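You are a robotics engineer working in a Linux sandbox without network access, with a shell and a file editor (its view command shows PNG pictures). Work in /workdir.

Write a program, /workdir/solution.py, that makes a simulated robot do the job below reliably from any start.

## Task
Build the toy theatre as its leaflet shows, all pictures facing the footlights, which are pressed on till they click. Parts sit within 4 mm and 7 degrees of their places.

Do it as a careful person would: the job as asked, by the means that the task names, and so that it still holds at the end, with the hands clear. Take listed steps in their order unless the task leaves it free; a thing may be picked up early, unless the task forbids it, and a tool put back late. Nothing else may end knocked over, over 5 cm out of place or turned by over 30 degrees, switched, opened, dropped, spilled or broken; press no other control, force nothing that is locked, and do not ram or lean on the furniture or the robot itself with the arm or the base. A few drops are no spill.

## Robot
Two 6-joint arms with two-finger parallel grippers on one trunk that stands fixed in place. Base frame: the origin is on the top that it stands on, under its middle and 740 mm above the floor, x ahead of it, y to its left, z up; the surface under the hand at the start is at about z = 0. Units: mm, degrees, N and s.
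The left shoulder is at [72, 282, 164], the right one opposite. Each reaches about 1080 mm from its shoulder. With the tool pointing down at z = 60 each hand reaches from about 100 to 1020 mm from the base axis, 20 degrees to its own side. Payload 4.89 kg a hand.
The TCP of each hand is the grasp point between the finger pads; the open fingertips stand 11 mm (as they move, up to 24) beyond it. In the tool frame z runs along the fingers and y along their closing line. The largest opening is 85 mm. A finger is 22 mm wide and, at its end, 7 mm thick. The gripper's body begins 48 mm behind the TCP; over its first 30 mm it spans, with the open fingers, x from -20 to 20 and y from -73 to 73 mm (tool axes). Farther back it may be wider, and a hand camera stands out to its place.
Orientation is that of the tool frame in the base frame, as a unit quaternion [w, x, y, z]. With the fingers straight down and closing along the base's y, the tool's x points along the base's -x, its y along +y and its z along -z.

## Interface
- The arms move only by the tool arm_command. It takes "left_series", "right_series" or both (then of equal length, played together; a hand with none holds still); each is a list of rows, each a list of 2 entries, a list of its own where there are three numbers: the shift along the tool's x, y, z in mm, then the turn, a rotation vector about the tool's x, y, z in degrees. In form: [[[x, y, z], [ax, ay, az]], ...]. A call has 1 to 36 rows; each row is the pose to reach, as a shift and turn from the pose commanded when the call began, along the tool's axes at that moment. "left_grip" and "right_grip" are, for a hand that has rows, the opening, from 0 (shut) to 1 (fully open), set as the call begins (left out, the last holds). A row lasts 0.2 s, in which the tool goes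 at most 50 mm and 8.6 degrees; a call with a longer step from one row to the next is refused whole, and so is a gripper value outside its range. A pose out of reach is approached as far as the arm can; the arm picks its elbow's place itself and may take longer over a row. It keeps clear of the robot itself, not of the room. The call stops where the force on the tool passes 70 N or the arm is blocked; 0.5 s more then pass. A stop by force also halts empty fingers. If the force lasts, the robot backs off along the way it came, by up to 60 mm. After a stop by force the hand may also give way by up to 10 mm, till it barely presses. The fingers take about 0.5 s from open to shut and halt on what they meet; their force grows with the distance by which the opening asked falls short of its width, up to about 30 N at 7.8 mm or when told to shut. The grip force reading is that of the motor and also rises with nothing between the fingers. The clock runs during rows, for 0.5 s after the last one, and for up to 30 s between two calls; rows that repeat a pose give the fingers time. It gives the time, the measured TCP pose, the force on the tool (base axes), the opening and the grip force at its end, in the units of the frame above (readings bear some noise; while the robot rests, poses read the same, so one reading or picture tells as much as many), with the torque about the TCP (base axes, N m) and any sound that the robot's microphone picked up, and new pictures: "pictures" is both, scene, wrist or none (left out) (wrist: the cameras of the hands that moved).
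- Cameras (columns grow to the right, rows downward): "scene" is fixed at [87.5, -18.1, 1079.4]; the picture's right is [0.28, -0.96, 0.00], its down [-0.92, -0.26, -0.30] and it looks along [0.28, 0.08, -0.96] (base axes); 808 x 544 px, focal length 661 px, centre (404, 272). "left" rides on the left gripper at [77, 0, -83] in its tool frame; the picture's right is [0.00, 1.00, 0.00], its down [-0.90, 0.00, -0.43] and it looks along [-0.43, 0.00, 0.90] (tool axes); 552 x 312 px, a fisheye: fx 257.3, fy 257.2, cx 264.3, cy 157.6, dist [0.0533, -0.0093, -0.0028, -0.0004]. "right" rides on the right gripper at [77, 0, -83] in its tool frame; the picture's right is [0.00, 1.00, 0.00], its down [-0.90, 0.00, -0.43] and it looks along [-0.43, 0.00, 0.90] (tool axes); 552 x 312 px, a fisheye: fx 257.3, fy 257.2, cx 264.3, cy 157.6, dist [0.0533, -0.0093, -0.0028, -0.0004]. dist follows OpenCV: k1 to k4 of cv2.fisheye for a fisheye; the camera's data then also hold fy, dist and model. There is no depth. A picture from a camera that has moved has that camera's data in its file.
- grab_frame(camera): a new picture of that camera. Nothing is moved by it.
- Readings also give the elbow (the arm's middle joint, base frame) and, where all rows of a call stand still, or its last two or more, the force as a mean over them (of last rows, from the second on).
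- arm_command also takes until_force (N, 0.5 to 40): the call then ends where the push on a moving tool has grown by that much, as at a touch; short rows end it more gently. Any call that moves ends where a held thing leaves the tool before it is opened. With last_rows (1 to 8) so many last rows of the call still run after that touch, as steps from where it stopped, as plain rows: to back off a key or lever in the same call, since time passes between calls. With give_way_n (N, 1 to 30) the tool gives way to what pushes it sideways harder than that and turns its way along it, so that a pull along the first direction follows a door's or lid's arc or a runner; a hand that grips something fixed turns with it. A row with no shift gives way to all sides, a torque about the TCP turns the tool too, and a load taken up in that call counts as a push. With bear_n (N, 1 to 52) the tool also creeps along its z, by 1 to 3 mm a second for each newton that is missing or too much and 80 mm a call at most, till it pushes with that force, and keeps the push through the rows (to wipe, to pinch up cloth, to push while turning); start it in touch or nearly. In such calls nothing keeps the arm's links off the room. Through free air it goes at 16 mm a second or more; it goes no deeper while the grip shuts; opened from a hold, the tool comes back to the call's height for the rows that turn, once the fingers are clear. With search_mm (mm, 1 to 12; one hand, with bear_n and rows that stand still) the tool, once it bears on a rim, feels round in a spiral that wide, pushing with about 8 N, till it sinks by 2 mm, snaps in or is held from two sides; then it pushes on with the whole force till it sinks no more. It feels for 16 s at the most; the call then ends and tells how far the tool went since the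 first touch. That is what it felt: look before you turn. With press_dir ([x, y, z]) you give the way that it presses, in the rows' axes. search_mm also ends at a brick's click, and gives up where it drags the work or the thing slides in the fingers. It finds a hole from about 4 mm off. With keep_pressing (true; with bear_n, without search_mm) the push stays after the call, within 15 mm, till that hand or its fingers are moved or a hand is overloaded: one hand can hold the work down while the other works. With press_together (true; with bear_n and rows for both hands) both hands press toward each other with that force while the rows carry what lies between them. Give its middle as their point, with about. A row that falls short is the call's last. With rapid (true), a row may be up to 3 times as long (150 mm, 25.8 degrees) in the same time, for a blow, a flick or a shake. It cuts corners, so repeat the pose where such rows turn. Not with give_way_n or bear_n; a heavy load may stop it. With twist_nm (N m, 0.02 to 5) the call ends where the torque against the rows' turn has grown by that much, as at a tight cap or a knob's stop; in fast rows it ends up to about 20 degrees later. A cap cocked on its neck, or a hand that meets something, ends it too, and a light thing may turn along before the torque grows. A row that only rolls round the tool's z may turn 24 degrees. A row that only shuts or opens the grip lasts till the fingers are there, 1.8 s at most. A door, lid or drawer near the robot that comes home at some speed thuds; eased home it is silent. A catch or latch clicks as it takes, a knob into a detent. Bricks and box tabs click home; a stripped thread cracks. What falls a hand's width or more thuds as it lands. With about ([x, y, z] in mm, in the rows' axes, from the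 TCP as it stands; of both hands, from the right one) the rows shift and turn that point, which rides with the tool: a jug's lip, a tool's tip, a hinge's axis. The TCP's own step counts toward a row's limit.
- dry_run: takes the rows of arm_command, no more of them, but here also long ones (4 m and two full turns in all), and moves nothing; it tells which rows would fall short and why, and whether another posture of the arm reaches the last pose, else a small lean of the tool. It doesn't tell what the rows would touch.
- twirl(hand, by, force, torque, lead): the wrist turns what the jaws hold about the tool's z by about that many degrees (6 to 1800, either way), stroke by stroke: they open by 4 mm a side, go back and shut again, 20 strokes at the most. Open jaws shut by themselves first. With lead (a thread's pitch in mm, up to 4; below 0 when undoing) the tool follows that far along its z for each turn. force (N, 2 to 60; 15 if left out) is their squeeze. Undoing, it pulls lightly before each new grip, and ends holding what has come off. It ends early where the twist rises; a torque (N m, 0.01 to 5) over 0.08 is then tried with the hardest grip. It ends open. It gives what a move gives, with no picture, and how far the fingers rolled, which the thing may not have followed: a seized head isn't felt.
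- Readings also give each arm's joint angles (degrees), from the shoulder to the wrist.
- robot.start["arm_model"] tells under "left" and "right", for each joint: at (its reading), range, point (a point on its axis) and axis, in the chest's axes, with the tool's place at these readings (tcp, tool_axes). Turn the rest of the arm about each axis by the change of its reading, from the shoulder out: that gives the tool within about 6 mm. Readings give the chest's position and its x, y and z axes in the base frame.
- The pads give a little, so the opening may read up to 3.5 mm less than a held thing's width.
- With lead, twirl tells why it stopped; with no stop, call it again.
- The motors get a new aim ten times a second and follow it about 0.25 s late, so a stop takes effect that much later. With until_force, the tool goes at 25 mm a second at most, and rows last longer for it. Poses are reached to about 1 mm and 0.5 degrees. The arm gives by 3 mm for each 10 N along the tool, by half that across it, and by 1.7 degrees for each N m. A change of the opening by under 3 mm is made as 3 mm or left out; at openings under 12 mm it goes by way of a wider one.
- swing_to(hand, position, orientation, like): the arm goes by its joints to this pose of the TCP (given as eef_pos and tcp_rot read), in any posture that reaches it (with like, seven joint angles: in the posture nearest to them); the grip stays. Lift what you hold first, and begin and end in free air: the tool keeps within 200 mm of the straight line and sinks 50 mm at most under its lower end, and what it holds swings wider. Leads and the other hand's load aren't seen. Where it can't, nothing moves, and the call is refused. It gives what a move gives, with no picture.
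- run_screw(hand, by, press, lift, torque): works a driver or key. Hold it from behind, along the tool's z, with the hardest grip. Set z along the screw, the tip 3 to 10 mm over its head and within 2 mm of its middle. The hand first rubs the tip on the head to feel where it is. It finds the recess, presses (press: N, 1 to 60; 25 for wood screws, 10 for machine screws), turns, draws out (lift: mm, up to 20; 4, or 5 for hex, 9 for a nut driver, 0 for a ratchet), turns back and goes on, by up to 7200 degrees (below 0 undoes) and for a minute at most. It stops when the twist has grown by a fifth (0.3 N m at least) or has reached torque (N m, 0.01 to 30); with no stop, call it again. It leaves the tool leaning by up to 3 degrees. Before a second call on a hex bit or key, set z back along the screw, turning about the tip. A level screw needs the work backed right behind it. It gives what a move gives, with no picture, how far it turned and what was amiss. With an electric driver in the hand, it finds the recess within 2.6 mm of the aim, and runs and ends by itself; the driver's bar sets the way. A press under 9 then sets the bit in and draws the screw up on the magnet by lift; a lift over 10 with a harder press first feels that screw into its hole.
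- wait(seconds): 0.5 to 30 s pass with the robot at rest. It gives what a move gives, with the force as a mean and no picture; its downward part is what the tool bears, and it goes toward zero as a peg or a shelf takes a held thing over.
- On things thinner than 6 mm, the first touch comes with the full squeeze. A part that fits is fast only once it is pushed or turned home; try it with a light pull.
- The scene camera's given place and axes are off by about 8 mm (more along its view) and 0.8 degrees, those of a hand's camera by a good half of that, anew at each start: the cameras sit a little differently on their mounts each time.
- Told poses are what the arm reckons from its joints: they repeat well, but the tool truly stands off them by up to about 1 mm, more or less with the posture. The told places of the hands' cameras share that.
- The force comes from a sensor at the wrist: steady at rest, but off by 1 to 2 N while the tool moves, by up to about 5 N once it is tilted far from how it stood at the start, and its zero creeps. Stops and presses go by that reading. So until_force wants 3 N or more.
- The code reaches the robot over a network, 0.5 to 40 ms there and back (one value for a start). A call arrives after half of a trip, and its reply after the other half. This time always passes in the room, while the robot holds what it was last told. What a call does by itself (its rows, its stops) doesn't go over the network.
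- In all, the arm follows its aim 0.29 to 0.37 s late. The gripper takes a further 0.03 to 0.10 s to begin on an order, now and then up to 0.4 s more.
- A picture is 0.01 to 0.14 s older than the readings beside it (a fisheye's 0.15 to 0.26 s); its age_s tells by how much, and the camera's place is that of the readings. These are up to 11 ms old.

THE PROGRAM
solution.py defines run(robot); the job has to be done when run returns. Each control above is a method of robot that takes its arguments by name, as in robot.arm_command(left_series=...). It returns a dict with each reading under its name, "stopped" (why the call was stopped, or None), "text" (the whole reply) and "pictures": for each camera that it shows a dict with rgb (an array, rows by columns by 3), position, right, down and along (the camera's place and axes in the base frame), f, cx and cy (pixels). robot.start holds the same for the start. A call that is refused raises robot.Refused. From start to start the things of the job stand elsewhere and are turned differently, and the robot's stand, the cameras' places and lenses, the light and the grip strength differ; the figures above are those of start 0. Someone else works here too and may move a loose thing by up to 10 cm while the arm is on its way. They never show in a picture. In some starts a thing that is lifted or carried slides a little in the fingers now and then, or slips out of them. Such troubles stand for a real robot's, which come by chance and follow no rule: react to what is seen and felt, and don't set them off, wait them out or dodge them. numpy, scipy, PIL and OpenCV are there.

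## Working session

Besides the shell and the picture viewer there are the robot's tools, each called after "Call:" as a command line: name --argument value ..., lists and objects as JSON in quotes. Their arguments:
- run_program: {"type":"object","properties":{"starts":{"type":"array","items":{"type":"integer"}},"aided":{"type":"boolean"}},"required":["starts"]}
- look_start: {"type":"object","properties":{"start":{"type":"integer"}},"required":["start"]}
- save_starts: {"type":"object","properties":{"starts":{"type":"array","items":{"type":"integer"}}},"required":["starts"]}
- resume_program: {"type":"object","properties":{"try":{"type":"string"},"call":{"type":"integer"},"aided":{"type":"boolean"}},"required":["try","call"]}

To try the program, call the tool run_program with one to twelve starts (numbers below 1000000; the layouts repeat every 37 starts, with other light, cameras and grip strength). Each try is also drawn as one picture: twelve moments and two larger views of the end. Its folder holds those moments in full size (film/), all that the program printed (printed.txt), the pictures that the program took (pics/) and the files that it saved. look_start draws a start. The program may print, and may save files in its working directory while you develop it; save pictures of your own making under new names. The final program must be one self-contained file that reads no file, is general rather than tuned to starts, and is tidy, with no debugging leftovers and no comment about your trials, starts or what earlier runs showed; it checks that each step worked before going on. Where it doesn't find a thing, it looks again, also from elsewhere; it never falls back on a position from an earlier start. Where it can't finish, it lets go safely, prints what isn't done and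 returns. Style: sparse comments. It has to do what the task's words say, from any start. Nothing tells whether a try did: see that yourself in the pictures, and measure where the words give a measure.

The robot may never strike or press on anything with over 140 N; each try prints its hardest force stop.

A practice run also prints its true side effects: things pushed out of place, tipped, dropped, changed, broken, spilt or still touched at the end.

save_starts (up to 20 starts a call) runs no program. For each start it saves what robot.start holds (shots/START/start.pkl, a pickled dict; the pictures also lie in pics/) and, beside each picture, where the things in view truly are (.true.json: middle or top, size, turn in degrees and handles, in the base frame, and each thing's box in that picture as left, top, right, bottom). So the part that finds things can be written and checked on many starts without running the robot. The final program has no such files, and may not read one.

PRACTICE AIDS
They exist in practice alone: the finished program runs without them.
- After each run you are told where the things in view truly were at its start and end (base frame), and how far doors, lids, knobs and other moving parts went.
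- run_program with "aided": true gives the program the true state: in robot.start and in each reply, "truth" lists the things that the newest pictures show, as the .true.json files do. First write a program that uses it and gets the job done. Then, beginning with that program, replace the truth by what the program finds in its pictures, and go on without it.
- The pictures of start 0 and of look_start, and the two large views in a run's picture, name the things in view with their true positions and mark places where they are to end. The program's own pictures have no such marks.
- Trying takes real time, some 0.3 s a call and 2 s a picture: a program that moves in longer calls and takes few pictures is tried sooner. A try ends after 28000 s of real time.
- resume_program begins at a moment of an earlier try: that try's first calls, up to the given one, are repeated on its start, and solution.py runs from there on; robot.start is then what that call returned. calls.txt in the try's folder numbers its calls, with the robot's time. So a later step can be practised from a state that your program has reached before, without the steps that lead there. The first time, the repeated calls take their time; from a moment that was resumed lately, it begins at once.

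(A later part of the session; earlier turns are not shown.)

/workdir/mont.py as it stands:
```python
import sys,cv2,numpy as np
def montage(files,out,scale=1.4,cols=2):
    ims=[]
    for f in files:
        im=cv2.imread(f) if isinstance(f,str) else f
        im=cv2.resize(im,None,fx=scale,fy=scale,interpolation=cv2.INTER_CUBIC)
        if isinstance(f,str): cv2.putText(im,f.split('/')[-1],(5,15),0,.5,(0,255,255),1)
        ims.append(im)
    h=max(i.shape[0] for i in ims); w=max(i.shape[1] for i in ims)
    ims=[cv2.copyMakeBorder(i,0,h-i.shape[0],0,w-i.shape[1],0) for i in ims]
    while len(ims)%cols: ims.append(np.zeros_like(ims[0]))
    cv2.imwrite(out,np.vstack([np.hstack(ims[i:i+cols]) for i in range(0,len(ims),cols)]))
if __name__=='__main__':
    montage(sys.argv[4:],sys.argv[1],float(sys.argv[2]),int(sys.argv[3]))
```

```bash
cd /workdir && cat src/k_job.py; cat dev/plan.py dev/x9.py
```

```text
# ---------------------------------------------------------------- the job

SPOTS = [("stage", (-8, 15, DECK)), ("panels", (0, -60, BLOCK)), ("panels", (70, -60, BLOCK)), ("panels", (60, 80, BOARD)),
         ("panels", (-20, 80, BOARD)), ("figures", (-65, 70, BOARD)), ("figures", (-65, -40, BOARD))]
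PROBES = [(0, 0), (0, 0), (0, 2.5), (0, -2.5), (1.8, 0), (-1.8, 0), (0, 5), (0, -5)]
WIGGLE = [r * turn(Z, 60 * k)[:3, 0] for k, r in enumerate(np.r_[np.linspace(0.8, 2, 12), np.linspace(2, 0, 6)])]
KNOBS = (FOOTLIGHT, FINIAL)


class Step:
    """One part of the leaflet: its seat on the stage, how deep it goes in, and where beside that its rim can be felt."""

    def __init__(self, name, part, seat, depth, beside, opening):
        self.name, self.part, self.seat, self.depth, self.beside, self.opening = name, part, shift(seat), depth, beside, opening


def leaflet_steps():
    flats = ["waves", "whale", "boat", "houses", "lighthouse", "hills", "clock tower", "fir tree", "sky"]
    top = SEAT + PILLAR_TOP
    return ([Step(f"footlight {i + 1}", FOOTLIGHT, (*p, DECK), STUD, (0, 5.5), 26) for i, p in enumerate(STUDS)]
            + [Step(name, FLATS[name], (*FLATS[name].slot, SEAT), DECK - SEAT, (3.5, 0), 14) for name in flats]
            + [Step(f"pillar {i + 1}", PILLAR, (*p, SEAT), DECK - SEAT, (5, 0), 32) for i, p in enumerate(SOCKETS)]
            + [Step("header", HEADER, (SOCKETS[0][0], 0, top), PEG_TOP - PILLAR_TOP, (0, 8), 16)]
            + [Step(f"finial {i + 1}", FINIAL, (*p, top + BEAM), PEG_TOP - PILLAR_TOP - BEAM, (0, 6), 26) for i, p in enumerate(SOCKETS)])


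class Job:
    def __init__(self, robot):
        self.rig = Rig(robot)
        self.desk = Desk(self.rig)
        self.hands = (self.rig.left, self.rig.right)
        self.todo = leaflet_steps()
        self.troubles = (Blocked, robot.Refused)
        self.near, self.lean = None, None

    def build(self):
        self.desk.survey()
        while self.todo:
            step = self.todo[0]
            if step.name == "pillar 1":
                self.hand_over(step, self.todo[1].seat)
            self.do(step)
            print(f"{self.todo.pop(0).name}: in place")

    def hand_over(self, step, socket):
        """If the right arm has no room at the left socket, it stands the pillar in the right one for the left hand."""
        desk, hand = self.desk, self.rig.right
        desk.park(self.rig.left)
        if not desk.fits(hand, desk.poses["stage"] @ step.seat @ down((0, 0, 104), 90), desk.gauge(hand, step.opening), 0, 12):
            relay = copy.copy(step)
            relay.seat = socket
            self.do(relay)

    def do(self, step):
        self.near = apply(self.desk.poses["figures" if step.part is HEADER else "panels"], (-100, 0, 0))
        failures = 0
        for _ in range(30):
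            hand = next((hand for hand in self.hands if hand.load), None)
            try:
                if hand is None:
                    self.fetch(step)
                elif self.lean is not None:
                    self.set_aside(hand, step.part, self.lean)
                else:
                    return self.insert(hand, step)
            except self.troubles as trouble:
                print(f"{step.name}: {trouble}")
                failures += 1
                if failures > 5:
                    raise
                if isinstance(trouble, Lost):
                    self.near = trouble.where
                self.back_off()
        raise Blocked("it will not stand upright")

    def back_off(self):
        for hand in self.hands:
            if hand.T[2, 3] < 220:
                hand.aim = hand.T
                hand.line(shift(0, 0, 45) @ hand.aim, step=15, until_force=20)

    def fetch(self, step):
        self.lean = None
        if step.part is HEADER:
            self.fetch_header(step)
        elif step.part in KNOBS:
            self.fetch_knob(step.part)
        else:
            self.fetch_standing(step)

    def take(self, hand, name, G, held, boxes, widths):
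        """Go down to the grasp G, shut the fingers and lift the part, which then has the pose `held` in the tool's axes."""
        opening = hand.width
        hand.reach(shift(0, 0, hand.aim[2, 3] - G[2, 3]) @ G)
        if hand.line(G, step=5, until_force=8):
            raise Blocked("the fingers meet something on the way down")
        hand.reach(G)
        hand.grip(0)
        if not widths[0] < hand.width < widths[1]:
            hand.grip(opening)
            raise Blocked("the fingers do not close on it")
        off = untwist(inv(G) @ hand.T) * (1, 0, 1, 0, 1, 0)
        hand.held = inv(twist(off)) @ held
        # The second set of boxes leaves room for the part to slide down.
        hand.load = moved(hand.held, boxes) + moved(shift(-10 * G[2, :3]) @ held, boxes)
        self.desk.remove(name)
        hand.line(shift(0, 0, 36) @ hand.aim, step=9)

    def blade_grasps(self, hand, step, name, spots):
        """Grasps at these spots (y, z, roll) of the part that have room where it is and at its seat.

        Each is the tool's pose in the part's axes before and after the fingers shut, which rights a rolled part."""
        desk = self.desk
        gaps = desk.gauge(hand, step.opening + 2, [name])
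        yaws = (-90, 90) if hand is self.rig.left else (90, -90)
        for (y, z, roll), lean, yaw in itertools.product(spots, (0, 12, -12, 24, -24), yaws):
            before, after = (shift(0, y, z + abs(lean) / 5) @ turn(Y, a) @ down((0, 0, 0), yaw, lean) @ shift(0, 0, -24) for a in (roll, 0))
            ends = desk.poses[name] @ before, desk.poses["stage"] @ step.seat @ after
            if all(desk.fits(hand, G, gaps, 0, 3) for G in ends):
                loaded = desk.gauge(hand, step.opening, [name], load=moved(inv(after), step.part.boxes))
                if all(desk.way_out(hand, G, loaded) for G in ends):
                    yield before, after

    def fetch_standing(self, step):
        """Take a panel, figure or pillar from its rack, or from the stage."""
        desk, part = self.desk, step.part
        if step.name not in desk.poses:
            raise Blocked("it is no longer in its rack")
        base = desk.under[step.name]
        z, widths = (80, (15, 21)) if part is PILLAR else (part.grasp, (1.5, 5))
        for hand in self.hands[::-1 if base == "figures" else 1]:
            desk.park(self.rig.other(hand))
            for G, _ in self.blade_grasps(hand, step, step.name, [(0, z, 0)]):
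                target = inv(desk.poses[base]) @ desk.poses[step.name] @ G
                if desk.approach(hand, base, shift(0, 0, part.height - z + 20) @ target, target, grip=step.opening + 2):
                    return self.take(hand, step.name, desk.poses[step.name] @ G, inv(G), part.boxes, widths)
        raise Blocked("no hand can take it from its rack")

    def fetch_header(self, step):
        desk = self.desk
        T, name = desk.find(HEADER, self.near)
        self.near, first = T[:3, 3], desk.hand_for(T[:3, 3])
        for hand in (first, self.rig.other(first)):
            desk.park(self.rig.other(hand))
            spots = [(y, 11 + abs(roll) / 4, roll) for roll in (0, 10, -10, 17, -17) for y in (0, 25, -25)]
            for G, after in self.blade_grasps(hand, step, name, spots):
                view = desk.look(hand, shift(0, 0, 55) @ T @ G, then=[T @ G], grip=step.opening + 2)
                if view:
                    T, share = refine([view], T, HEADER.rows, desk.solids(), (2, 2, 1), (4, 2.5, 2))
                    if share < 0.45:
                        raise Blocked("it is not where it was")
                    return self.take(hand, name, T @ G, inv(after), HEADER.boxes, (2.5, 6.5))
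        raise Blocked("no hand can take it where it lies")

    def knob_plans(self, solid, T, name):
        """The grasps that have room: hand, place for the other hand, tool pose, opening and lean for setting the part down."""
        desk = self.desk
        first = desk.hand_for(T[:3, 3])
        for grasps in (knob_grasps, rough_grasps):
            options = grasps(solid, T)
            for hand in (first, self.rig.other(first)):
                other = self.rig.other(hand)
                for park in PARKS[other.name]:
                    gauge = functools.cache(lambda opening: desk.gauge(hand, opening + 2, [name], other=other.ik(park)))
                    plans = ((hand, park, G, opening, lean) for _, G, opening, lean in options
                             if desk.fits(hand, G, gauge(opening), 0.5, 6) and desk.way_out(hand, G, gauge(opening))
                             and (lean is None or next(self.release_poses(hand, solid, inv(G) @ T, lean, [name]), None) is not None))
                    yield from itertools.islice(plans, 30)

    def release_poses(self, hand, part, held, lean, without=()):
        """Where the hand can set the part down with this lean, at open spots."""
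        desk = self.desk
        gaps = desk.gauge(hand, OPEN + 6, without, load=[])
        for base, spot in SPOTS:
            p = apply(desk.poses[base], spot)
            if distance(p + 12 * Z[None], desk.boxes([base, *without]))[0] < 35 or not desk.fits(hand, down(p + 26 * Z), gaps, 1, 20):
                continue
            goals = []
            for yaw in range(0, 360, 30):
                R = down((0, 0, 0), yaw, lean)
                P = skin(moved(R @ held, part.boxes), 500) if isinstance(part, Flat) else apply(R @ held, part.points)
                G = shift(p - np.r_[P.mean(0)[:2], P[:, 2].min()]) @ R
                if desk.fits(hand, G, gaps, 0.2, 10):
                    q = hand.ik(G)
                    goals.append((min(gaps(q)[1], 40) + 30 * math.sin(math.radians(q[4])) - abs(q[5]) / 20, G))
            yield from (G for _, G in sorted(goals, key=lambda goal: -goal[0])[:3])

    def fetch_knob(self, solid):
        """Take a footlight or finial; if it cannot be fitted with that grasp, `lean` tells how to set it down better."""
        desk = self.desk
        T, name = desk.find(solid, self.near)
        self.near = T[:3, 3]
        for hand, park, G, opening, self.lean in self.knob_plans(solid, T, name):
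            desk.park(self.rig.other(hand), park)
            view = desk.look(hand, shift(0, 0, 30) @ G, then=[G], grip=opening)
            if view:
                break
        else:
            raise Blocked("no hand can take it where it lies")
        seen_at, _ = refine([view], T, solid.rows, desk.solids(), (1, 1), (3, 2), lambda x, y: inv(T) @ shift(x, y, 0) @ T)
        if agreement([view], solid, seen_at, desk.solids()) < 0.3:
            raise Blocked("it is not where it was")
        self.take(hand, name, seen_at @ inv(T) @ G, inv(G) @ T, solid.boxes, (12, opening - 3))
        if self.lean is None:
            hand.held[:3, :3] = (DOWN @ turn(Z, 90 if hand is self.rig.left else -90))[:3, :3]

    def set_aside(self, hand, part, lean):
        """Take the held part to an open spot, lower it till it touches, and let go."""
        for G in self.release_poses(hand, part, hand.held, lean):
            if self.desk.go(hand, shift(0, 0, 16) @ G, then=[G]):
                break
        hand.line(shift(0, 0, -hand.aim[2, 3]) @ hand.aim, step=2, until_force=3)
        T, hand.load = hand.T @ hand.held, []
        hand.grip(hand.width + 16)
        hand.line(shift(0, 0, 45) @ hand.aim, step=15)
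        if part in self.desk.leads:
            self.near = T[:3, 3]
            self.desk.lead(part, 1.1, shift(apply(T, (0, 0, part.height / 2)) - part.height / 2 * Z))

    def insert(self, hand, step):
        """Bring the held part home, feeling for its hole, and let go once it is seated."""
        desk, depth, snaps, knob = self.desk, step.depth, self.rig.snaps, step.part in KNOBS

        def at(z, x=0.0, y=0.0):
            return step.seat @ shift(x, y, z) @ inv(hand.held)

        def height():
            return (inv(desk.poses["stage"] @ step.seat) @ hand.T @ hand.held)[2, 3]

        def push(force):
            hand.line(shift(0, 0, -height() - 2 - force / 2) @ hand.aim, step=2, until_force=force)

        def bear(offsets, **options):
            hand.play([shift(p) @ hand.aim for p in offsets], press_dir=(-hand.aim[2, :3]).round(3).tolist(), **options)

        def seated():
            return self.rig.snaps > snaps if step.part is FOOTLIGHT else -4 < height() < 1.3

        for attempt, offset in enumerate([(0, 0)] * 3 if knob else PROBES):
            if attempt == 2 and not knob:
                desk.relocate(hand, "stage")
            if not desk.approach(hand, "stage", at(depth + 17), at(0)):
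                raise Blocked(f"the {hand.name} hand finds no clear way")
            if attempt:
                # A touch on the rim tells how far the part has slid; a firm one also sets it straight in the fingers.
                hand.reach(desk.poses["stage"] @ at(depth + 15, *step.beside))
                push(3 if knob else 16)
                hand.held = hand.held @ shift(0, 0, depth - height())
                hand.line(desk.poses["stage"] @ at(depth + 4, *step.beside))
            hand.reach(desk.poses["stage"] @ at(depth + (4 if attempt else 15), *offset))
            push(4)
            before = depth + 20
            while depth - 4 < height() < before - 0.7 and not seated():
                before = height()
                bear(WIGGLE, bear_n=4)
                push(5)
            if height() > depth - 2 and not isinstance(step.part, Flat):
                bear(np.zeros((2, 3)), bear_n=8, search_mm=min(3 + attempt, 6))
            for force in (10, 28, 12) if step.part is FOOTLIGHT else (10,):
                if height() < depth - 1.5 and (force == 12 or not seated()):
                    push(force)
            if seated():
                break
            hand.line(shift(0, 0, depth + 17 - height()) @ hand.aim, step=6)
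        else:
            self.lean = 0 if knob else None
            raise Blocked("it does not go home")
        hand.load = []
        hand.grip(step.opening)
        T = desk.poses["stage"] @ step.seat
        hand.line(shift(0, 0, T[2, 3] + step.part.height + 45 - hand.aim[2, 3]) @ hand.aim, step=15, look=True)
        desk.confirm(hand, step.part, step.seat)
        desk.put(step.name, desk.poses["stage"] @ step.seat, step.part.boxes, "stage")

    def finish(self):
        """Let go of what is still held and take both hands away."""
        for hand in self.hands:
            try:
                if hand.load:
                    self.set_aside(hand, self.todo[0].part, 0)
                self.desk.park(hand)
            except self.troubles as trouble:
                print(f"{hand.name} hand: {trouble}")


def run(robot):
    job = Job(robot)
    try:
        job.build()
        print("The theatre is built.")
    except job.troubles as trouble:
        print(f"Stopped: {trouble}. Not done: {', '.join(step.name for step in job.todo)}.")
    job.finish()
exec(open('/workdir/dev/load.py').read())
import time,multiprocessing as mp
def play(self,poses,grip=None,**k):
    q=self.ik(poses[-1])
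    if q is None: raise Blocked('IK')
    setq(self,q)
    if grip is not None: self.rig.last[self.name+'_width']=grip
Hand.play=play; Hand.view=lambda s:1; Desk.check=lambda *a:True; Room.allowed=lambda *a:True
def take(self,hand,name,G,held,boxes,widths):
    hand.play([G],grip=sum(widths)/2); hand.held=held; hand.load=moved(hand.held,boxes)+moved(shift(-10*G[2,:3])@held,boxes); self.desk.remove(name); hand.line(shift(0,0,36)@hand.aim)
Job.take=take
def one(n):
    t0=time.time(); job=truth_desk(n); d=job.desk; out=[]; L,R=job.hands
    steps=list(job.todo)
    def do(relay): steps.insert(k,relay); out.append('relay')
    job.do=do; k=-1
    while k<len(steps)-1:
        k+=1; step=steps[k]
        if step is job.todo[11] and 'relay' not in out: job.hand_over(step,job.todo[12].seat); step=steps[k]
        try:
            if step.part in KNOBS:
                ok=[]
                for h in (R,L):
                    d.park(job.rig.other(h)); setq(h,h.ik(PARKS[h.name][0])); h.rig.last[h.name+'_width']=16
                    for yaw in (-90,90,0,180) if h is L else (90,-90,0,180):
                        h.held=inv(down((0,0,25.7),yaw)); h.load=moved(h.held,step.part.boxes); at=lambda z: step.seat@shift(0,0,z)@inv(h.held)
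                        if d.fits(h,d.poses['stage']@at(0),d.gauge(h,26,load=[]),.5,4) and d.approach(h,'stage',at(step.depth+17),at(0)): ok.append(f'{h.name[0]}{yaw}'); break
                    h.load=[]; setq(h,h.ik(PARKS[h.name][0]))
                if ok!=['r90','l-90']: out.append(step.name+':'+','.join(ok))
            else:
                if step.part is HEADER:
                    if 'loose header' not in d.poses: out.append('nohdr'); continue
                    T=d.poses['loose header']
                    for flip in (180,0):
                        d.put('loose header',T@turn(Z,flip),HEADER.boxes); d.find=lambda *a:(d.poses['loose header'],'loose header')
                        globals()['refine']=lambda v,T,*a,**k:(T,1)
                        for h in job.hands: h.load=[]; setq(h,h.ik(PARKS[h.name][0]))
                        try: job.fetch_header(step)
                        except Blocked as e: out.append(f'hdr{flip} {e}'); continue
                        h=L if L.load else R; at=lambda z: step.seat@shift(0,0,z)@inv(h.held)
                        out+=[f'hdr{flip}:{h.name[0]}/{angle(h.T[:3,2],-Z):.0f}']*(angle(h.T[:3,2],-Z)>7)
                        if not d.approach(h,'stage',at(step.depth+17),at(0)): out.append(f'hdr{flip} noway')
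                else:
                    job.fetch_standing(step); h=L if L.load else R; at=lambda z: step.seat@shift(0,0,z)@inv(h.held)
                    lean=angle(h.T[:3,2],-Z); yaw=round(wrap(yaw_of(inv(h.held))+180)); own=STORED[step.name][1]=='panels'
                    if lean>1 or (h is L)!=own or yaw!=(-90 if own else 90): out.append(f'{step.name}:{h.name[0]}{yaw}/{lean:.0f}')
                    if not d.approach(h,'stage',at(step.depth+17),at(0)): out.append(step.name+' NOWAY')
                h.play([d.poses['stage']@step.seat@shift(0,0,step.part.height+45-inv(h.held)[2,3])@inv(h.held)],grip=step.opening); h.load=[]
        except Blocked as e: out.append(f'{step.name}: {e}')
        for h in job.hands: h.load=[]
        d.remove('loose header') if step.part is HEADER else 0
        d.put(step.name,d.poses['stage']@step.seat,step.part.boxes,'stage')
    return f'{n} ({time.time()-t0:.0f}s) '+' | '.join(out)
if __name__=='__main__':
    with mp.Pool(2) as p:
        for l in p.imap(one,[int(a) for a in sys.argv[1:]] or range(37)): print(l)
exec(open('/workdir/dev/plan.py').read().split("if __name__")[0])
def upto(n,k):
    job=truth_desk(n); d=job.desk
    for s in job.todo[:k]: d.remove(s.name); d.put(s.name,d.poses['stage']@s.seat,s.part.boxes,'stage')
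    return job,d,job.todo[k]
def g(h,gaps,T):
    q=h.ik(T); return 'x' if q is None else '%.0f/%.0f'%gaps(q)
for n in (26,4,18):
    job,d,step=upto(n,13); T=d.poses['loose header']; print(n,T[:3,3].round(),round(yaw_of(T)),round(angle(T[:3,2],Z))); h=job.hands[1]
    for roll,lean,yaw in itertools.product((0,) if n!=4 else (10,17,-10,-17),(0,12,-12,24,-24) if n!=4 else (0,),(90,-90)):
        before,after=(shift(0,0,11+abs(roll)/4+abs(lean)/5)@turn(Y,a)@down((0,0,0),yaw,lean)@shift(0,0,-24) for a in(roll,0))
        gaps=d.gauge(h,18,['loose header']); ld=d.gauge(h,16,['loose header'],load=moved(inv(after),HEADER.boxes))
        if d.fits(h,T@before,gaps,0,3): print('  ',roll,lean,yaw,g(h,gaps,T@before),[g(h,ld,h.aside(shift(0,0,36)@T@before,100*k,o*k)) for o in OUTS for k in(0,.5,1)],d.way_out(h,d.poses['stage']@step.seat@after,ld))
```

```bash
cd /workdir && cat src/c_fit.py src/f_see.py src/g_find.py
```

```text
# ---------------------------------------------------------------- boxes and edges

def box(lo, hi, T=None):
    """A box as its middle's pose and its half sizes."""
    lo, hi = np.array(lo, float), np.array(hi, float)
    middle = shift((lo + hi) / 2)
    return (middle if T is None else T @ middle), np.abs(hi - lo) / 2


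def moved(T, boxes):
    return [(T @ B, half) for B, half in boxes]


def hidden(origin, P, boxes, grow=0.0):
    """Which points have one of the boxes between them and the origin."""
    out = np.zeros(len(P), bool)
    for B, half in boxes:
        o = (origin - B[:3, 3]) @ B[:3, :3]
        d = (P - origin) @ B[:3, :3]
        d[np.abs(d) < 1e-9] = 1e-9
        a, b = (-half - grow - o) / d, (half + grow - o) / d
        near, far = np.minimum(a, b).max(1), np.maximum(a, b).min(1)
        out |= (near < far) & (near > 0) & (near < 1)
    return out


def distance(P, boxes):
    """Signed distance of each point from the nearest box."""
    out = np.full(len(P), 1e4)
    for B, half in boxes:
        d = np.abs((P - B[:3, 3]) @ B[:3, :3]) - half
        out = np.minimum(out, np.linalg.norm(np.maximum(d, 0), axis=1) + np.minimum(d.max(1), 0))
    return out


def tip_z(width):
    """How far the fingertips stand beyond the TCP."""
    return math.sqrt(57.5 ** 2 - (width / 2 - 5.7) ** 2) - 33.0


def gripper_boxes(width, camera=True):
    t, w = tip_z(width), width / 2
    out = [box((-38, -38, -142), (38, 38, -78)), box((-20, -62, -90), (20, 62, -55))]
    for s in (1, -1):
        out += [box((-11, s * w, t - 38), (11, s * (w + 7.5), t)),
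                box((-9, s * w, t - 38), (9, s * (w + 12), t - 8)),
                box((-20, s * (w + 1), t - 62), (20, s * (w + 15), t - 38)),
                box((-14, s * (w + 1), t - 62), (14, s * (w + 32), t - 42)),
                box((-20, s * 4, -70), (20, s * (w + 28), t - 56))]
    if camera:
        out.append(box((30, -24, -122), (104, 24, -68)))
    return out


def edges(corners, spacing=2.5, closed=True, margin=1.2, sign=0):
    """Rows of point, tangent and sign along a polygon; sign 1 says that the right-hand side is the darker."""
    corners = np.asarray(corners, float)
    rows = []
    for a, b in zip(corners, np.roll(corners, -1, 0) if closed else corners[1:]):
        length = norm(b - a)
        if length > 2 * margin:
            n = max(1, round((length - 2 * margin) / spacing))
            s = margin + (np.arange(n) + 0.5) * (length - 2 * margin) / n
            rows += [np.r_[a + k * (b - a) / length, (b - a) / length, sign] for k in s]
    return np.array(rows)


def carried(T, rows):
    return np.column_stack([apply(T, rows[:, :3]), rows[:, 3:6] @ T[:3, :3].T, rows[:, 6]])


def rectangle(x, y, dx, dy, z):
    return [(x - dx, y - dy, z), (x + dx, y - dy, z), (x + dx, y + dy, z), (x - dx, y + dy, z)]


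def in_picture(view, uv, border=3):
    return ((uv[:, 0] > border) & (uv[:, 0] < view.w - 1 - border) & (uv[:, 1] > border) & (uv[:, 1] < view.h - 1 - border)
            & (np.linalg.norm((uv - view.c) / view.f, axis=1) < 1.0))


def seen(view, P, blockers=(), grow=1.5):
    """Which points the picture shows."""
    origin = view.T[:3, 3]
    return in_picture(view, view.project(P)) & ~hidden(origin, P, view.blockers, 2.5) & ~hidden(origin, P, blockers, grow)


def trace(view, camera, T, rows, reach):
    """The picture's edge nearest to each model edge: its pixel, its normal and its strength."""
    P = apply(T, rows[:, :3])
    uv = view.project(P, camera)
    along = unit(view.project(P + 0.5 * rows[:, 3:6] @ T[:3, :3].T, camera) - uv)
    normal = np.column_stack([-along[:, 1], along[:, 0]])
    s = np.arange(-reach - 1.5, reach + 1.51, 0.5)
    grid = uv[:, None] + s[None, :, None] * normal[:, None]
    profile = sum(view.sample(grid + k * along[:, None]) for k in (-1.0, 0.0, 1.0)) / 3
    change = profile[:, 3:] - profile[:, :-3]
    s = (s[3:] + s[:-3]) / 2
    level = profile.mean((1, 2))[:, None] + 25
    signed = -change.mean(2) * rows[:, 6:7] * math.sqrt(3)
    power = np.where(rows[:, 6:7] == 0, np.linalg.norm(change, axis=2), signed) / level
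    mid = power[:, 1:-1]
    peak = (mid >= power[:, :-2]) & (mid >= power[:, 2:]) & (mid > 0)
    score = np.where(peak, np.minimum(mid, 0.6) * np.exp(-0.5 * (s[1:-1] / (0.7 * reach)) ** 2), -1)
    k, i = score.argmax(1) + 1, np.arange(len(uv))
    a, b, c = power[i, k - 1], power[i, k], power[i, k + 1]
    offset = s[k] + 0.5 * np.clip(0.5 * (a - c) / np.minimum(a - 2 * b + c, -1e-9), -1, 1)
    return uv + offset[:, None] * normal, normal, np.where(score.max(1) > 0, b, 0.0)


def fit_edges(scene, sigma, reaches=(8, 4, 2.5, 2), x=None):
    """Fit the parameters of scene(x) -> [(view, camera pose, thing's pose, edge rows)].

    Returns them with the share of edge points that the pictures confirm."""
    sigma = np.asarray(sigma, float)
    x = np.zeros(len(sigma)) if x is None else np.array(x, float)
    share = 0.0
    for reach in reaches:
        found = [trace(*item, reach) if len(item[3]) else None for item in scene(x)]
        if all(f is None for f in found):
            break
        strength = np.concatenate([f[2] for f in found if f is not None])
        weight = np.clip((strength - 0.04) / 0.15, 0, 1)

        def misses(x):
            return np.concatenate([((view.project(apply(T, rows[:, :3]), camera) - f[0]) * f[1]).sum(1)
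                                   for (view, camera, T, rows), f in zip(scene(x), found) if f is not None])

        for _ in range(3):
            r = misses(x)
            J = np.column_stack([(misses(x + d) - r) / 0.01 for d in 0.01 * np.eye(len(x))])
            w = weight / (1 + (r / (0.2 * reach)) ** 2) ** 1.5 / 0.6 ** 2
            x = x - np.linalg.solve(J.T @ (J * w[:, None]) + np.diag(sigma ** -2), J.T @ (w * r) + x / sigma ** 2)
        share = float(np.mean((np.abs(misses(x)) < 1.0) & (strength > 0.07)))
    return x, share


# ---------------------------------------------------------------- measuring

BOARD_ROWS = edges(rectangle(0, 0, 140, 160, BOARD), 4.0, sign=1)


def refine(views, T, rows, blockers=(), sigma=(3, 3, 2), reaches=(7, 4, 2.5, 2), move=flat):
    """Fit a thing's pose; `rows` are its edges, or a function of view and pose that gives them."""
    def shown(view):
        own = rows(view, T) if callable(rows) else rows
        return own[seen(view, apply(T, own[:, :3]), blockers)] if len(own) else own

    visible = [(view, view.T, shown(view)) for view in views]
    if sum(len(own) for _, _, own in visible) < 12:
        return T, 0.0
    x, share = fit_edges(lambda x: [(view, C, T @ move(*x), own) for view, C, own in visible], sigma, reaches)
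    return T @ move(*x), share


def bears_out(view, T, rows):
    """The share of the edges that the view confirms, of those along y or of the others, whichever is less."""
    along = np.abs(rows[:, 4]) > 0.9
    return min((refine([view], T, rows[k], sigma=(0.3, 0.3, 0.1), reaches=(2,))[1] for k in (along, ~along) if k.sum() > 15), default=0)


def settle(views, T, rows, blockers=(), **options):
    """Like refine, from a rough pose."""
    best = (T, 0.0)
    for guess in [(0, 0, 0), (0, 0, 4), (0, 0, -4), (8, 0, 0), (-8, 0, 0), (0, 8, 0), (0, -8, 0), (0, 0, 8), (0, 0, -8)]:
        found = refine(views, T @ flat(*guess), rows, blockers, (8, 8, 4), (10, 7, 4, 2.5))[0]
        best = max(best, refine(views, found, rows, blockers, **options), key=lambda fit: fit[1])
        if best[1] > 0.85:
            break
    return best


def calibrate(views, stage, blockers):
    """Fit a hand camera's mount together with the stage's pose."""
    mount = views[0].mount
    visible = [STAGE_ROWS[seen(view, apply(stage, STAGE_ROWS[:, :3]), blockers)] for view in views]
    x, share = fit_edges(lambda x: [(view, view.told @ twist(x[:6]), stage @ flat(*x[6:]), rows) for view, rows in zip(views, visible)],
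                         [5, 5, 5, 0.7, 0.7, 0.7, 5, 5, 2], (14, 10, 7, 4, 2.5, 2, 2), np.r_[mount, 0, 0, 0])
    return x[:6], stage @ flat(*x[6:]), share


# ---------------------------------------------------------------- finding things on the desk

CELL = 2.0
PLAN = np.stack(np.meshgrid(np.arange(-30, 762, CELL), np.arange(-660, 720, CELL), indexing="ij"), -1)
SHADES = {"stage": lambda r, b, _: (r > 0.24) & (r < 0.55) & (b < -0.07) & (r + b > 0.03),
          "board": lambda r, b, _: (r > 0.12) & (r < 0.33) & (b < -0.16) & (b > -0.48) & (r + b < 0.02),
          "desk": lambda r, b, _: (np.abs(r) < 0.04) & (np.abs(b) < 0.045),
          "paper": lambda r, b, light: (r > 0.035) & (r < 0.13) & (b > -0.11) & (light > np.median(light) + 0.1),
          "red": lambda r, b, _: (r > 0.62) & (b > -0.35)}


def balance(views):
    """Learn a camera's colour cast from the bare desk."""
    P = np.dstack([PLAN, 0 * PLAN[..., 0]])[60:290:4, 130:560:4].reshape(-1, 3)
    tints = np.vstack([np.column_stack(view.colours(P[seen(view, P)])[:2]) for view in views])
    middle = np.zeros(2)
    for width in (0.1, 0.06, 0.04):
        middle = np.median(tints[np.linalg.norm(tints - middle, axis=1) < width], 0)
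    views[0].cast += middle


def plan_view(view, z, blockers=(), plan=PLAN):
    """The picture's colours laid over the plan at the height z, and where it shows that height."""
    P = np.dstack([plan, z + 0 * plan[..., 0]])
    few = P[1::3, 1::3]
    shown = seen(view, few.reshape(-1, 3), blockers).reshape(few.shape[:2]) & (np.linalg.norm(few - view.T[:3, 3], axis=2) < 700)
    return view.colours(P), np.kron(shown, np.ones((3, 3), np.float32))


def shade_plan(views, shade, z, blockers=()):
    """From 1 where all pictures show that shade to -1 where none does; 0 where nothing is seen."""
    layers = [plan_view(view, z, blockers) for view in views]
    votes = sum(shown * (2.0 * SHADES[shade](*colours) - 1) for colours, shown in layers)
    return (votes / np.maximum(sum(shown for _, shown in layers), 1)).astype(np.float32)


def match(plan, inside, around, yaws, ahead=0.0):
    """Best pose of a patch of half sizes `inside` within a rim `around`, and how well it fits (1 at most)."""
    small = cv2.resize(plan, None, fx=0.5, fy=0.5, interpolation=cv2.INTER_AREA)
    n = math.ceil(math.hypot(*around) / (2 * CELL))
    offsets = 2 * CELL * np.stack(np.meshgrid(*[np.arange(-n, n + 1)] * 2, indexing="ij"), -1)
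    best = (-1.0, None)
    for yaw in yaws:
        own = offsets @ turn(Z, yaw)[:2, :2]
        core = (np.abs(own) <= inside).all(2)
        rim = (np.abs(own + (ahead, 0)) <= around).all(2) & ~core
        score = cv2.filter2D(small, -1, (core / core.sum() - rim / rim.sum()).astype(np.float32) / 2, borderType=cv2.BORDER_CONSTANT)
        i, j = np.unravel_index(score.argmax(), score.shape)
        if score[i, j] > best[0]:
            best = float(score[i, j]), flat(*PLAN[2 * i, 2 * j] + CELL / 2, yaw)
    return best[::-1]


def blank(plan, T, half):
    """The plan without a patch."""
    own = np.abs((PLAN - T[:2, 3]) @ T[:2, :2])
    return np.where((own < half).all(2), np.float32(-1), plan)


def knob_plan(views, solid, z, blockers=(), plan=PLAN):
    """How much each spot looks like a footlight or a finial, over the pictures that show it."""
    disc = cv2.getStructuringElement(cv2.MORPH_ELLIPSE, (7, 7)).astype(np.float32)
    total, count = 0.0, 0.0
    for view in views:
        colours, shown = plan_view(view, z, blockers, plan)
        r, b, light = (cv2.filter2D(c.astype(np.float32), -1, disc / disc.sum()) for c in colours)
        if solid is FOOTLIGHT:
            value, fits = light, (r > 0.01) & (r < 0.17) & (b > -0.22) & (b < 0.02)
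        else:
            value, fits = -b, (r > 0.1) & (r < 0.45) & (b < -0.38)
        ring = np.array([ndimage.shift(value, 11 * turn(Z, 22.5 * k)[:2, 0], order=0, mode="nearest") for k in range(16)])
        around = np.maximum(np.sort(ring, 0)[-5], np.minimum(ring[:8], ring[8:]).max(0))
        bare = ndimage.uniform_filter(1.0 * sum(SHADES[k](*colours) for k in ("desk", "board", "stage")), 27)
        total = total + shown * fits * np.tanh(np.maximum(value - around, 0) / 0.35) * np.clip(2 * bare, 0.3, 1)
        count = count + shown
    return ndimage.gaussian_filter(total / (count + 0.6), 1.2)


def peaks(plan, least, most=8):
    top = np.argwhere((plan == ndimage.maximum_filter(plan, 11)) & (plan > least))
    return sorted(map(tuple, top), key=lambda k: -plan[k])[:most]


def floor_at(P, supports):
    """Height of what lies under these points."""
    z = np.zeros(P.shape[:-1])
    for B, half in supports:
        z = np.where((np.abs((P[..., :2] - B[:2, 3]) @ B[:2, :2]) < half[:2]).all(-1), np.maximum(z, B[2, 3] + half[2]), z)
    return z


def stencil(view, solid):
    """The view with a picture that is white where it shows the part's colour."""
    r, b, _ = view.colours()

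    def above(value, level, width):
        return np.clip(0.5 + (value - level) / width, 0, 1)

    if solid is FOOTLIGHT:
        white = np.maximum(above(r - b, 0.085, 0.1), above(view.rgb[..., 1], 246, 8)) * above(b - r, -0.33, 0.14) * above(r, 0, 0.04)
    else:
        white = above(-b, 0.5, 0.25) * above(r, 0.05, 0.1) * above(-r, -0.5, 0.1)
    out = copy.copy(view)
    out.rgb = np.dstack([100 + 60 * white] * 3).astype(np.float32)
    return out


def silhouette(view, solid, T, corner, size):
    mask = np.zeros((size, size), np.uint8)
    for _, uv in solid.hulls(view, T):
        cv2.fillConvexPoly(mask, np.round((uv - corner) * 16).astype(np.int32), 255, cv2.LINE_AA, 4)
    return cv2.GaussianBlur(mask.astype(np.float32) / 255, (0, 0), 0.7) ** 3


def hole_seen(views, T):
    """Above 0 if a footlight's dark hole shows where this pose has it, below 0 if it shows elsewhere or is missing."""
    votes = []
    for view in views:
        C = view.T
        light = cv2.GaussianBlur(np.log(view.rgb[..., 1] + 3), (0, 0), 0.8)
        size = int(9 * view.f[0] / norm(T[:3, 3] - C[:3, 3])) | 1
        pits = cv2.morphologyEx(light, cv2.MORPH_BLACKHAT, cv2.getStructuringElement(cv2.MORPH_ELLIPSE, (size, size)))
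        facing = unit(T[:3, 3] - C[:3, 3]) @ T[:3, 2]
        spot = rings([(1.2, 0 if facing > 0 else FOOTLIGHT.height - 1)], 6)
        dark = min(view.sample(view.project(apply(T, spot)), pits).max() / 0.3, 1)
        if abs(facing) > 0.35:
            votes.append(dark - 0.5 if facing > 0 else min(0, 0.5 - dark))
    return sum(votes) / len(views)


def fit_knob(views, solid, near, supports, blockers, span=30):
    """Pose of a footlight or finial near a point, how well its outline fits, and its lead over a different pose."""
    stencils = [stencil(view, solid) for view in views]
    steps = np.arange(-span, span + 1.0)
    grid = np.stack(np.meshgrid(near[0] + steps, near[1] + steps), -1).reshape(-1, 2)
    floors = np.unique(np.vstack([np.column_stack([grid, floor_at(grid + d, supports)])
                                  for d in itertools.product((-3, 3), repeat=2)]), axis=0)
    half = shift(0, 0, solid.height / 2)
    tilts = {0: 1, 88: 16} if solid is FINIAL else {0: 1, 90: 16, 139: 10, 180: 1}
    guesses = []
    for tilt, count in tilts.items():
        for k in range(count):
            R = turn(Z, 360 * k / count) @ turn(Y, tilt) @ inv(half)
            middles = floors - apply(R, solid.points)[:, 2].min() * Z
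            cover = -0.1 * (np.linalg.norm(middles[:, :2] - near[:2], axis=1) / span) ** 2
            for view in stencils:
                scale = view.f[0] / norm(near - view.T[:3, 3])
                n = int(22 * scale)
                mask = silhouette(view, solid, shift(near) @ R, view.project(near) - n, 2 * n + 1)
                score = cv2.filter2D((view.rgb[..., 0] - 130) / 30, -1, mask)
                cover = cover + view.sample(view.project(middles), score) / (17 * solid.height * scale ** 2) / len(views)
            guesses.append((cover.max(), shift(middles[cover.argmax()]) @ R))
    found = []
    for cover, T in sorted(guesses, key=lambda g: -g[0])[:12]:
        for reaches in ((3, 2), (2,)):
            T, _ = refine(views, T, solid.rows, blockers, (2, 2, 0.25, 3, 3), reaches,
                          lambda x, y, z, a, b, T=T: inv(T) @ shift(x, y, z) @ T @ half @ twist([0, 0, 0, a, b, 0]) @ inv(half))
        fit = agreement(views, solid, T, blockers)
        found.append((fit + 0.5 * cover + (0.3 * hole_seen(views, T) if solid is FOOTLIGHT else 0), fit, T))
    score, fit, T = max(found, key=lambda f: f[0])
    return T, fit, score - max([f[0] for f in found if angle(f[2][:3, 2], T[:3, 2]) > 35], default=0)


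def agreement(views, solid, T, blockers):
    """From 0 to 1: how well the pictures bear out the part's outline."""
    scores = [np.zeros(1)]
    for view in views:
        rows = solid.rows(view, T)
        rows = rows[seen(view, apply(T, rows[:, :3]), blockers)] if len(rows) else rows
        if len(rows):
            uv, _, strength = trace(view, view.T, T, rows, 2)
            miss = np.linalg.norm(uv - view.project(apply(T, rows[:, :3])), axis=1)
            scores.append(np.minimum(strength / 0.15, 1) * np.exp(-0.5 * (miss / 0.8) ** 2))
    return float(np.concatenate(scores).mean())
```

```bash
cd /workdir && cat dev/load.py dev/trace.py dev/sum.py
```

```text
import glob,pickle,sys
sys.path.insert(0,'/workdir')
for _f in sorted(glob.glob('/workdir/src/[a-y]_*.py')):
    exec(compile(open(_f).read(),_f,'exec'),globals())
from mont import montage
class Fake:
    def __init__(s,n): s.start=pickle.load(open(f'/workdir/shots/{n}/start.pkl','rb'))
def jpath(h,G):
    q0,q1=h.ik(h.T),h.ik(G)
    n=2
    while True:
        P=[h.fk(q0+(q1-q0)*i/n) for i in range(n+1)]
        d=[untwist(inv(a)@b) for a,b in zip(P,P[1:])]
        if max(norm(x[:3]) for x in d)<45 and max(norm(x[3:]) for x in d)<8: return P[1:]
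        n+=1
CAM=pose(np.column_stack([[0,1,0],[-.9026,0,-.4305],[-.4305,0,.9026]]),(77,0,-83))
def eye_pose(target,az,el,d):
    R=down((0,0,0),az,-(90-el-25.5)); C=R@CAM
    return shift(np.array(target)-C[:3,2]*d-C[:3,3])@R
CAP=[1100]
class Spy:
    """Logs calls to calls.log and keeps replies with pictures."""
    def __init__(s,robot):
        s._r=robot; s.start={'arm_model':Fake(1).start['arm_model'],**robot.start}; s.Refused=robot.Refused; s.n=0; s.f=open('calls.log','w'); s.keep=[]; s.t=0
    def __getattr__(s,name):
        fn=getattr(s._r,name)
        def call(**k):
            if getattr(s,'t',0)-s.start.get('time',0)>CAP[0]: raise RuntimeError('dev time cap')
            try: r=fn(**k); s.t=r.get('time',s.t) if name!='dry_run' else s.t
            except s.Refused as e:
                s.f.write(f'REFUSED {name} {e}\n'); s.f.flush(); raise
            if name!='dry_run':
                s.n+=1
                o={a:(f"{len(b)}r {np.round(b[-1],1).ravel().tolist()}" if a.endswith('series') else b) for a,b in k.items()}
                hs=[h for h in('left','right') if h+'_series' in k] or ['left']
                t=' '.join(f"{r.get(h+'_eef_pos')} w{r.get(h+'_width')} F{r.get(h+'_wrist_force')} M{r.get(h+'_moment')}" for h in hs)
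                known=('left_','right_','chest','time','left joints','right joints')
                extra=' ; '.join(l for l in r['text'].split('\n') if not l.startswith(known))
                s.f.write(f"{s.n} t{r.get('time')} {name[:4]} {o} -> {t} {extra}\n"); s.f.flush()
            elif 'fall short' in r['text']: s.f.write('DRY '+r['text'][:300].replace('\n',' ')+'\n'); s.f.flush()
            return r
        return call
def draw(view,items,scale=2):
    im=cv2.resize(np.ascontiguousarray(view.rgb[...,::-1]).astype(np.uint8),None,fx=scale,fy=scale,interpolation=cv2.INTER_CUBIC)
    for uv,col in items:
        for p in np.asarray(uv).reshape(-1,2):
            if np.all(np.abs(p)<5000): cv2.circle(im,tuple(int(a) for a in ((p+.5)*scale-.5)*8),6,col,-1,cv2.LINE_AA,3)
    return im
def leaflet_boxes(T):
    return [box((0,-210,-3),(297,210,0),T@turn(Y,-55)), box((60,-210,0),(180,210,80),T), box((175,-900,0),(400,900,1200),T), box((-900,-900,0),(400,-620,1200),T)]
def truth_desk(n):
    job=Job(FakeRobot(n)); d=job.desk; t={x['name']:x for x in shot_truth(n)}
    P=lambda x: flat(*x['centre'][:2],x['yaw']+90)
    A=P(t['waves panel'])@shift(105,60,0); B=P(t['sailing boat figure'])@shift(-25,20,0)
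    for name,T in zip(BASES,(P(t['theatre stage']),A,B)): d.put(name,T,BASES[name][4])
    for name,(part,rack,place) in STORED.items(): d.put(name,d.poses[rack]@shift(*place,9),part.boxes,rack)
    d.put('leaflet',flat(A[0,3]+159,A[1,3]-330,0),LEAFLET); back,right=A[0,3]+331,B[1,3]-325
    d.things["walls"]=[box((back,-1200,0),(back+300,1200,1200)),box((-900,right-300,0),(back,right,1200))]; d.travel=150.
    if 'theatre header' in t: d.put('loose header',laid(P(t['theatre header']),d.supports()),HEADER.boxes)
    for h in job.hands: setq(h,h.ik(PARKS[h.name][0]))
    return job
import json
def shot_truth(n):
    out={}
    for cam in ('scene','left','right'):
        t=json.load(open(f'/workdir/shots/{n}/pics/000_{cam}.true.json'))
        t=t if isinstance(t,list) else [v for v in t.values() if isinstance(v,list)][0]
        for x in t: out[(x['name'],tuple(x['centre']))]=x
    return list(out.values())
def setq(h,q):
    T=h.fk(q); x,y,z,w=Rotation.from_matrix(T[:3,:3]).as_quat(); L=h.rig.last
    L[h.name+'_joint angles']=np.insert(q,2,0); L[h.name+'_eef_pos']=T[:3,3]; L[h.name+'_tcp_rot']=[w,x,y,z]; h.aim=T
def sheet(ims,cols=2,out='/workdir/tmp/a.png'):
    h=max(i.shape[0] for i in ims); w=max(i.shape[1] for i in ims); rows=-(-len(ims)//cols)
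    S=np.zeros((h*rows,w*cols,3),np.uint8)
    for k,i in enumerate(ims): S[k//cols*h:k//cols*h+i.shape[0],k%cols*w:k%cols*w+i.shape[1]]=i
    cv2.imwrite(out,S)
def replay(run):
    """rig + views (with .tag,.hand) of a data-collection run"""
    D=pickle.load(open(f'/workdir/runs/{run}/data.pkl','rb')); rig=Rig(Fake(1)); V=[]
    for d in D['data']:
        h=getattr(rig,d['hand']); o=rig.other(h); setq(rig.left,d['ql']); setq(rig.right,d['qr'])
        rig.last[h.name+'_width']=d['w']; rig.last[o.name+'_width']=d['wo']; rig.last['pictures']={h.name:d['pic']}
        v=h.view(); v.tag=d['tag']; v.hand=h.name; V.append(v)
    return rig,V,D
RUNS=[f'012_start{s}' for s in (0,2,7,9,13,15,17,18,26,33)]
def stored(run):
    out={}
    for n,hand,d,poses,T,w,held in pickle.load(open(f'/workdir/runs/{run}/views.pkl','rb')):
        v=View.__new__(View); v.__dict__.update(d); v.rgb=v.rgb.astype(np.float32); v.hand,v.poses,v.tool,v.width,v.held,v.n=hand,poses,T,w,held,n; out[n]=v
    return out
class FakeRobot(Fake):
    class Refused(Exception): pass
def offline(run,call):
    """a job restored from a snapshot, arms parked, for planning tests"""
    job=Job(FakeRobot(1)); S=pickle.loads(pickle.load(open(f'/workdir/runs/{run}/snaps.pkl','rb'))[call]); d=job.desk
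    d.things,d.poses,d.shapes,d.under=S['things'],S['poses'],S['shapes'],S['under']; d.travel=150.; d.count=itertools.count(1000)
    d.leads={s:S['leads'][s.name] for s in d.leads}; job.todo=job.todo[-S['todo']:]
    for h in job.hands: setq(h,h.ik(PARKS[h.name][0]))
    return job
def face(v,T,ys,zs,k=3,x=0):
    u,w=np.meshgrid(np.arange(*ys,1/k),np.arange(*zs,1/k)); return np.clip(v.sample(v.project(apply(T,np.dstack([x+0*u,u,w]))))[...,::-1],0,255).astype(np.uint8)[::-1]
# dev wrapper: logs what the job does into calls.log, keeps views + state snapshots
exec(open('/workdir/dev/load.py').read())
import builtins,traceback,time
LOG=[None]; STORE=[]; JOB=[None]
def note(*a): LOG[0].f.write('# '+' '.join(map(str,a))+'\n'); LOG[0].f.flush()
def print(*a): note('PRINT',*a); SAID.append(' '.join(map(str,a)))
SAID=[]
def fmt(x):
    if isinstance(x,np.ndarray) and x.shape==(4,4): return f"T({x[0,3]:.1f},{x[1,3]:.1f},{x[2,3]:.1f}|y{yaw_of(x):.1f} t{angle(x[:3,2],Z):.0f})"
    if isinstance(x,np.ndarray): return str(x.round(2)) if x.size<8 else 'arr'
    if isinstance(x,(float,np.floating)): return f'{x:.2f}'
    if isinstance(x,(tuple,list)): return '['+' '.join(map(fmt,x))+']' if not(len(x) and isinstance(x[0],View)) and len(x)<7 else f'{len(x)}v'
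    if hasattr(x,'name'): return x.name
    if isinstance(x,(str,int,bool,type(None))): return str(x)
    return '.'
DEPTH=[0]
def spy(owner,name,nargs=2,quiet=False,enter=False):
    f=owner[name] if isinstance(owner,dict) else getattr(owner,name); skip=0 if isinstance(owner,dict) else 1
    def g(*a,**k):
        if enter: note('>',name,*map(fmt,a[skip:skip+nargs]))
        DEPTH[0]+=quiet
        try: r=f(*a,**k)
        finally: DEPTH[0]-=quiet
        if not DEPTH[0] and not enter: note(name,*map(fmt,a[skip:skip+nargs]),'=>',fmt(r))
        return r
    owner.__setitem__(name,g) if isinstance(owner,dict) else setattr(owner,name,g)
G_=globals()
spy(G_,'refine',2); spy(G_,'settle',2,True); spy(G_,'fit_knob',3,True); spy(G_,'agreement',2); spy(G_,'calibrate',1); spy(G_,'painted_side',1); spy(G_,'match',0)
spy(Desk,'fit_header',2,True); spy(Desk,'find',1); spy(Desk,'confirm',2,True); spy(Desk,'relocate',2,enter=True); spy(Desk,'park',0,enter=False) if 0 else None
for n_,k_ in(('take',3),('insert',2),('set_aside',3),('back_off',0)): spy(Job,n_,k_,enter=True)
_notice=Desk.notice
def notice(self,views,*a):
    _notice(self,views,*a); note('leads',*[s.name[:2]+':'+','.join(f"({T[0,3]:.0f},{T[1,3]:.0f}){k:.2f}" for k,T,n in L[:7]) for s,L in self.leads.items()])
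Desk.notice=notice
_go=Room.go
def go_(self,hand,goal,*a,**k):
    r=_go(self,hand,goal,*a,**k)
    if not r: note('NOWAY',hand.name,fmt(goal))
    return r
Room.go=go_
_view=Hand.view
def view_(self):
    v=_view(self)
    if not STORE or STORE[-1][0]!=LOG[0].n:
        w=copy.copy(v); w.rgb=v.rgb.astype(np.uint8); STORE.append((LOG[0].n,self.name,w.__dict__,dict(JOB[0].desk.poses),self.T,self.width,self.held.copy()))
    return v
Hand.view=view_
_line=Hand.play
def play_(self,poses,*a,**k):
    r=_line(self,poses,*a,**k); j=JOB[0]
    if self.load and ('until_force' in k or 'bear_n' in k) and j.todo and 'stage' in j.desk.poses:
        note('   err',untwist(inv(j.desk.poses['stage']@j.todo[0].seat)@self.T@self.held).round(1).tolist())
    return r
Hand.play=play_
SNAP={}
def snapshot(job):
    d=job.desk; sol=lambda s:s.name
    SNAP[LOG[0].n]=pickle.dumps(dict(things=d.things,poses=d.poses,shapes=d.shapes,under=d.under,leads={s.name:v for s,v in d.leads.items()},todo=len(job.todo),
        hands={h.name:(h.mount,h.cast,h.aim,h.load,h.held) for h in job.hands}))
    note('SNAP',job.todo[0].name,'at call',LOG[0].n)
def restore(job,path,call):
    S=pickle.loads(pickle.load(open(path+'/snaps.pkl','rb'))[call]); d=job.desk
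    d.things,d.poses,d.shapes,d.under=S['things'],S['poses'],S['shapes'],S['under']; d.travel=150.; d.count=itertools.count(1000)
    d.leads={s:S['leads'][s.name] for s in d.leads}; job.todo=job.todo[-S['todo']:]
    for h in job.hands: h.mount[:],h.cast[:],h.aim,h.load,h.held=S['hands'][h.name]; h.unloaded=h.force
    d.survey=lambda:None
_do=Job.do
def do_(self,step):
    snapshot(self); pickle.dump(SNAP,open('snaps.pkl','wb')); return _do(self,step)
Job.do=do_
_init=Job.__init__
SETUP=[lambda job:None]
def init_(self,robot): _init(self,robot); JOB[0]=self; SETUP[0](self)
Job.__init__=init_
_run=run
def run(robot):
    LOG[0]=Spy(robot)
    try: _run(LOG[0])
    except Exception: note(traceback.format_exc()); SAID.append(traceback.format_exc()[-100:])
    finally:
        pickle.dump(STORE,open('views.pkl','wb'))
        builtins.print(' | '.join(s for s in SAID if not s.endswith('in place'))[-160:])
import sys,re,glob,json
verbose='-v' in sys.argv
for d in sorted(glob.glob(f'/workdir/runs/{sys.argv[1]}_start*'),key=lambda s:int(s.split('start')[-1])):
    if len(sys.argv)>2 and sys.argv[2].isdigit() and d.split('start')[-1] not in sys.argv[2:]: continue
    out=[];cur=None;t=0;n=0;last=''
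    for l in open(d+'/calls.log'):
        m=re.match(r'(\d+) t([\d.]+)',l)
        if m:
            n,t=int(m[1]),float(m[2])
            if 'search_mm' in l: cur.append('S')
            h=re.search(r'heard: ([^;\n]*)',l)
            if h and 'snap' not in h[1]: (cur if cur else out).append('<'+h[1].strip()+'>')
            if 'left the tool' in l: cur.append(f'LOST@{n}')
        elif l.startswith('# SNAP'):
            cur=[l[7:].split(' at ')[0].replace('footlight ','fo').replace('finial ','fi').replace('pillar ','p')[:5]+f'@{n}:']; out.append(cur); ins=False
        elif l.startswith('# > insert'): ins=True
        elif l.startswith('# > set_aside'): cur.append('R'); ins=False
        elif l.startswith('#    err') and ins: cur.append('%g'%round(json.loads(l[8:])[2]))
        elif l.startswith('# > relocate'): (cur if cur else out).append('RELOC-'+l.split()[-1])
        elif l.startswith('# fit_knob') and float(l.split()[-2])<.55: cur.append('x')
        elif l.startswith('# fit_header') and float(l.split()[-1][:-1])<.6: cur.append('x')
        elif l.startswith('DRY'): (cur if cur else out).append('D')
        elif l.startswith('REFUSED'): (cur if cur else out).append('REFUSED')
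        elif l.startswith('# PRINT') and 'in place' not in l:
            s=l[8:].strip().split('Not done')[0]; s=s.split(': ',1)[-1][:40]
            (cur if cur else out).append('!' if s==last else '['+s+']'); last=s
        elif 'Traceback' in l: out.append('CRASH')
    txt=[]
    for c in out:
        if isinstance(c,str): txt.append(c); continue
        plain=all(re.fullmatch(r'-?\d+|S',x) for x in c[1:]) and len(c)<=5
        if verbose or not plain: txt.append(re.sub(r'(D ){2,}',lambda m:f'D*{len(m[0])//2} ',' '.join(c)+' ').strip())
    print(d.split('start')[-1],f'{t:.0f}s/{n}:',' | '.join(txt).replace(' !','!'))
```

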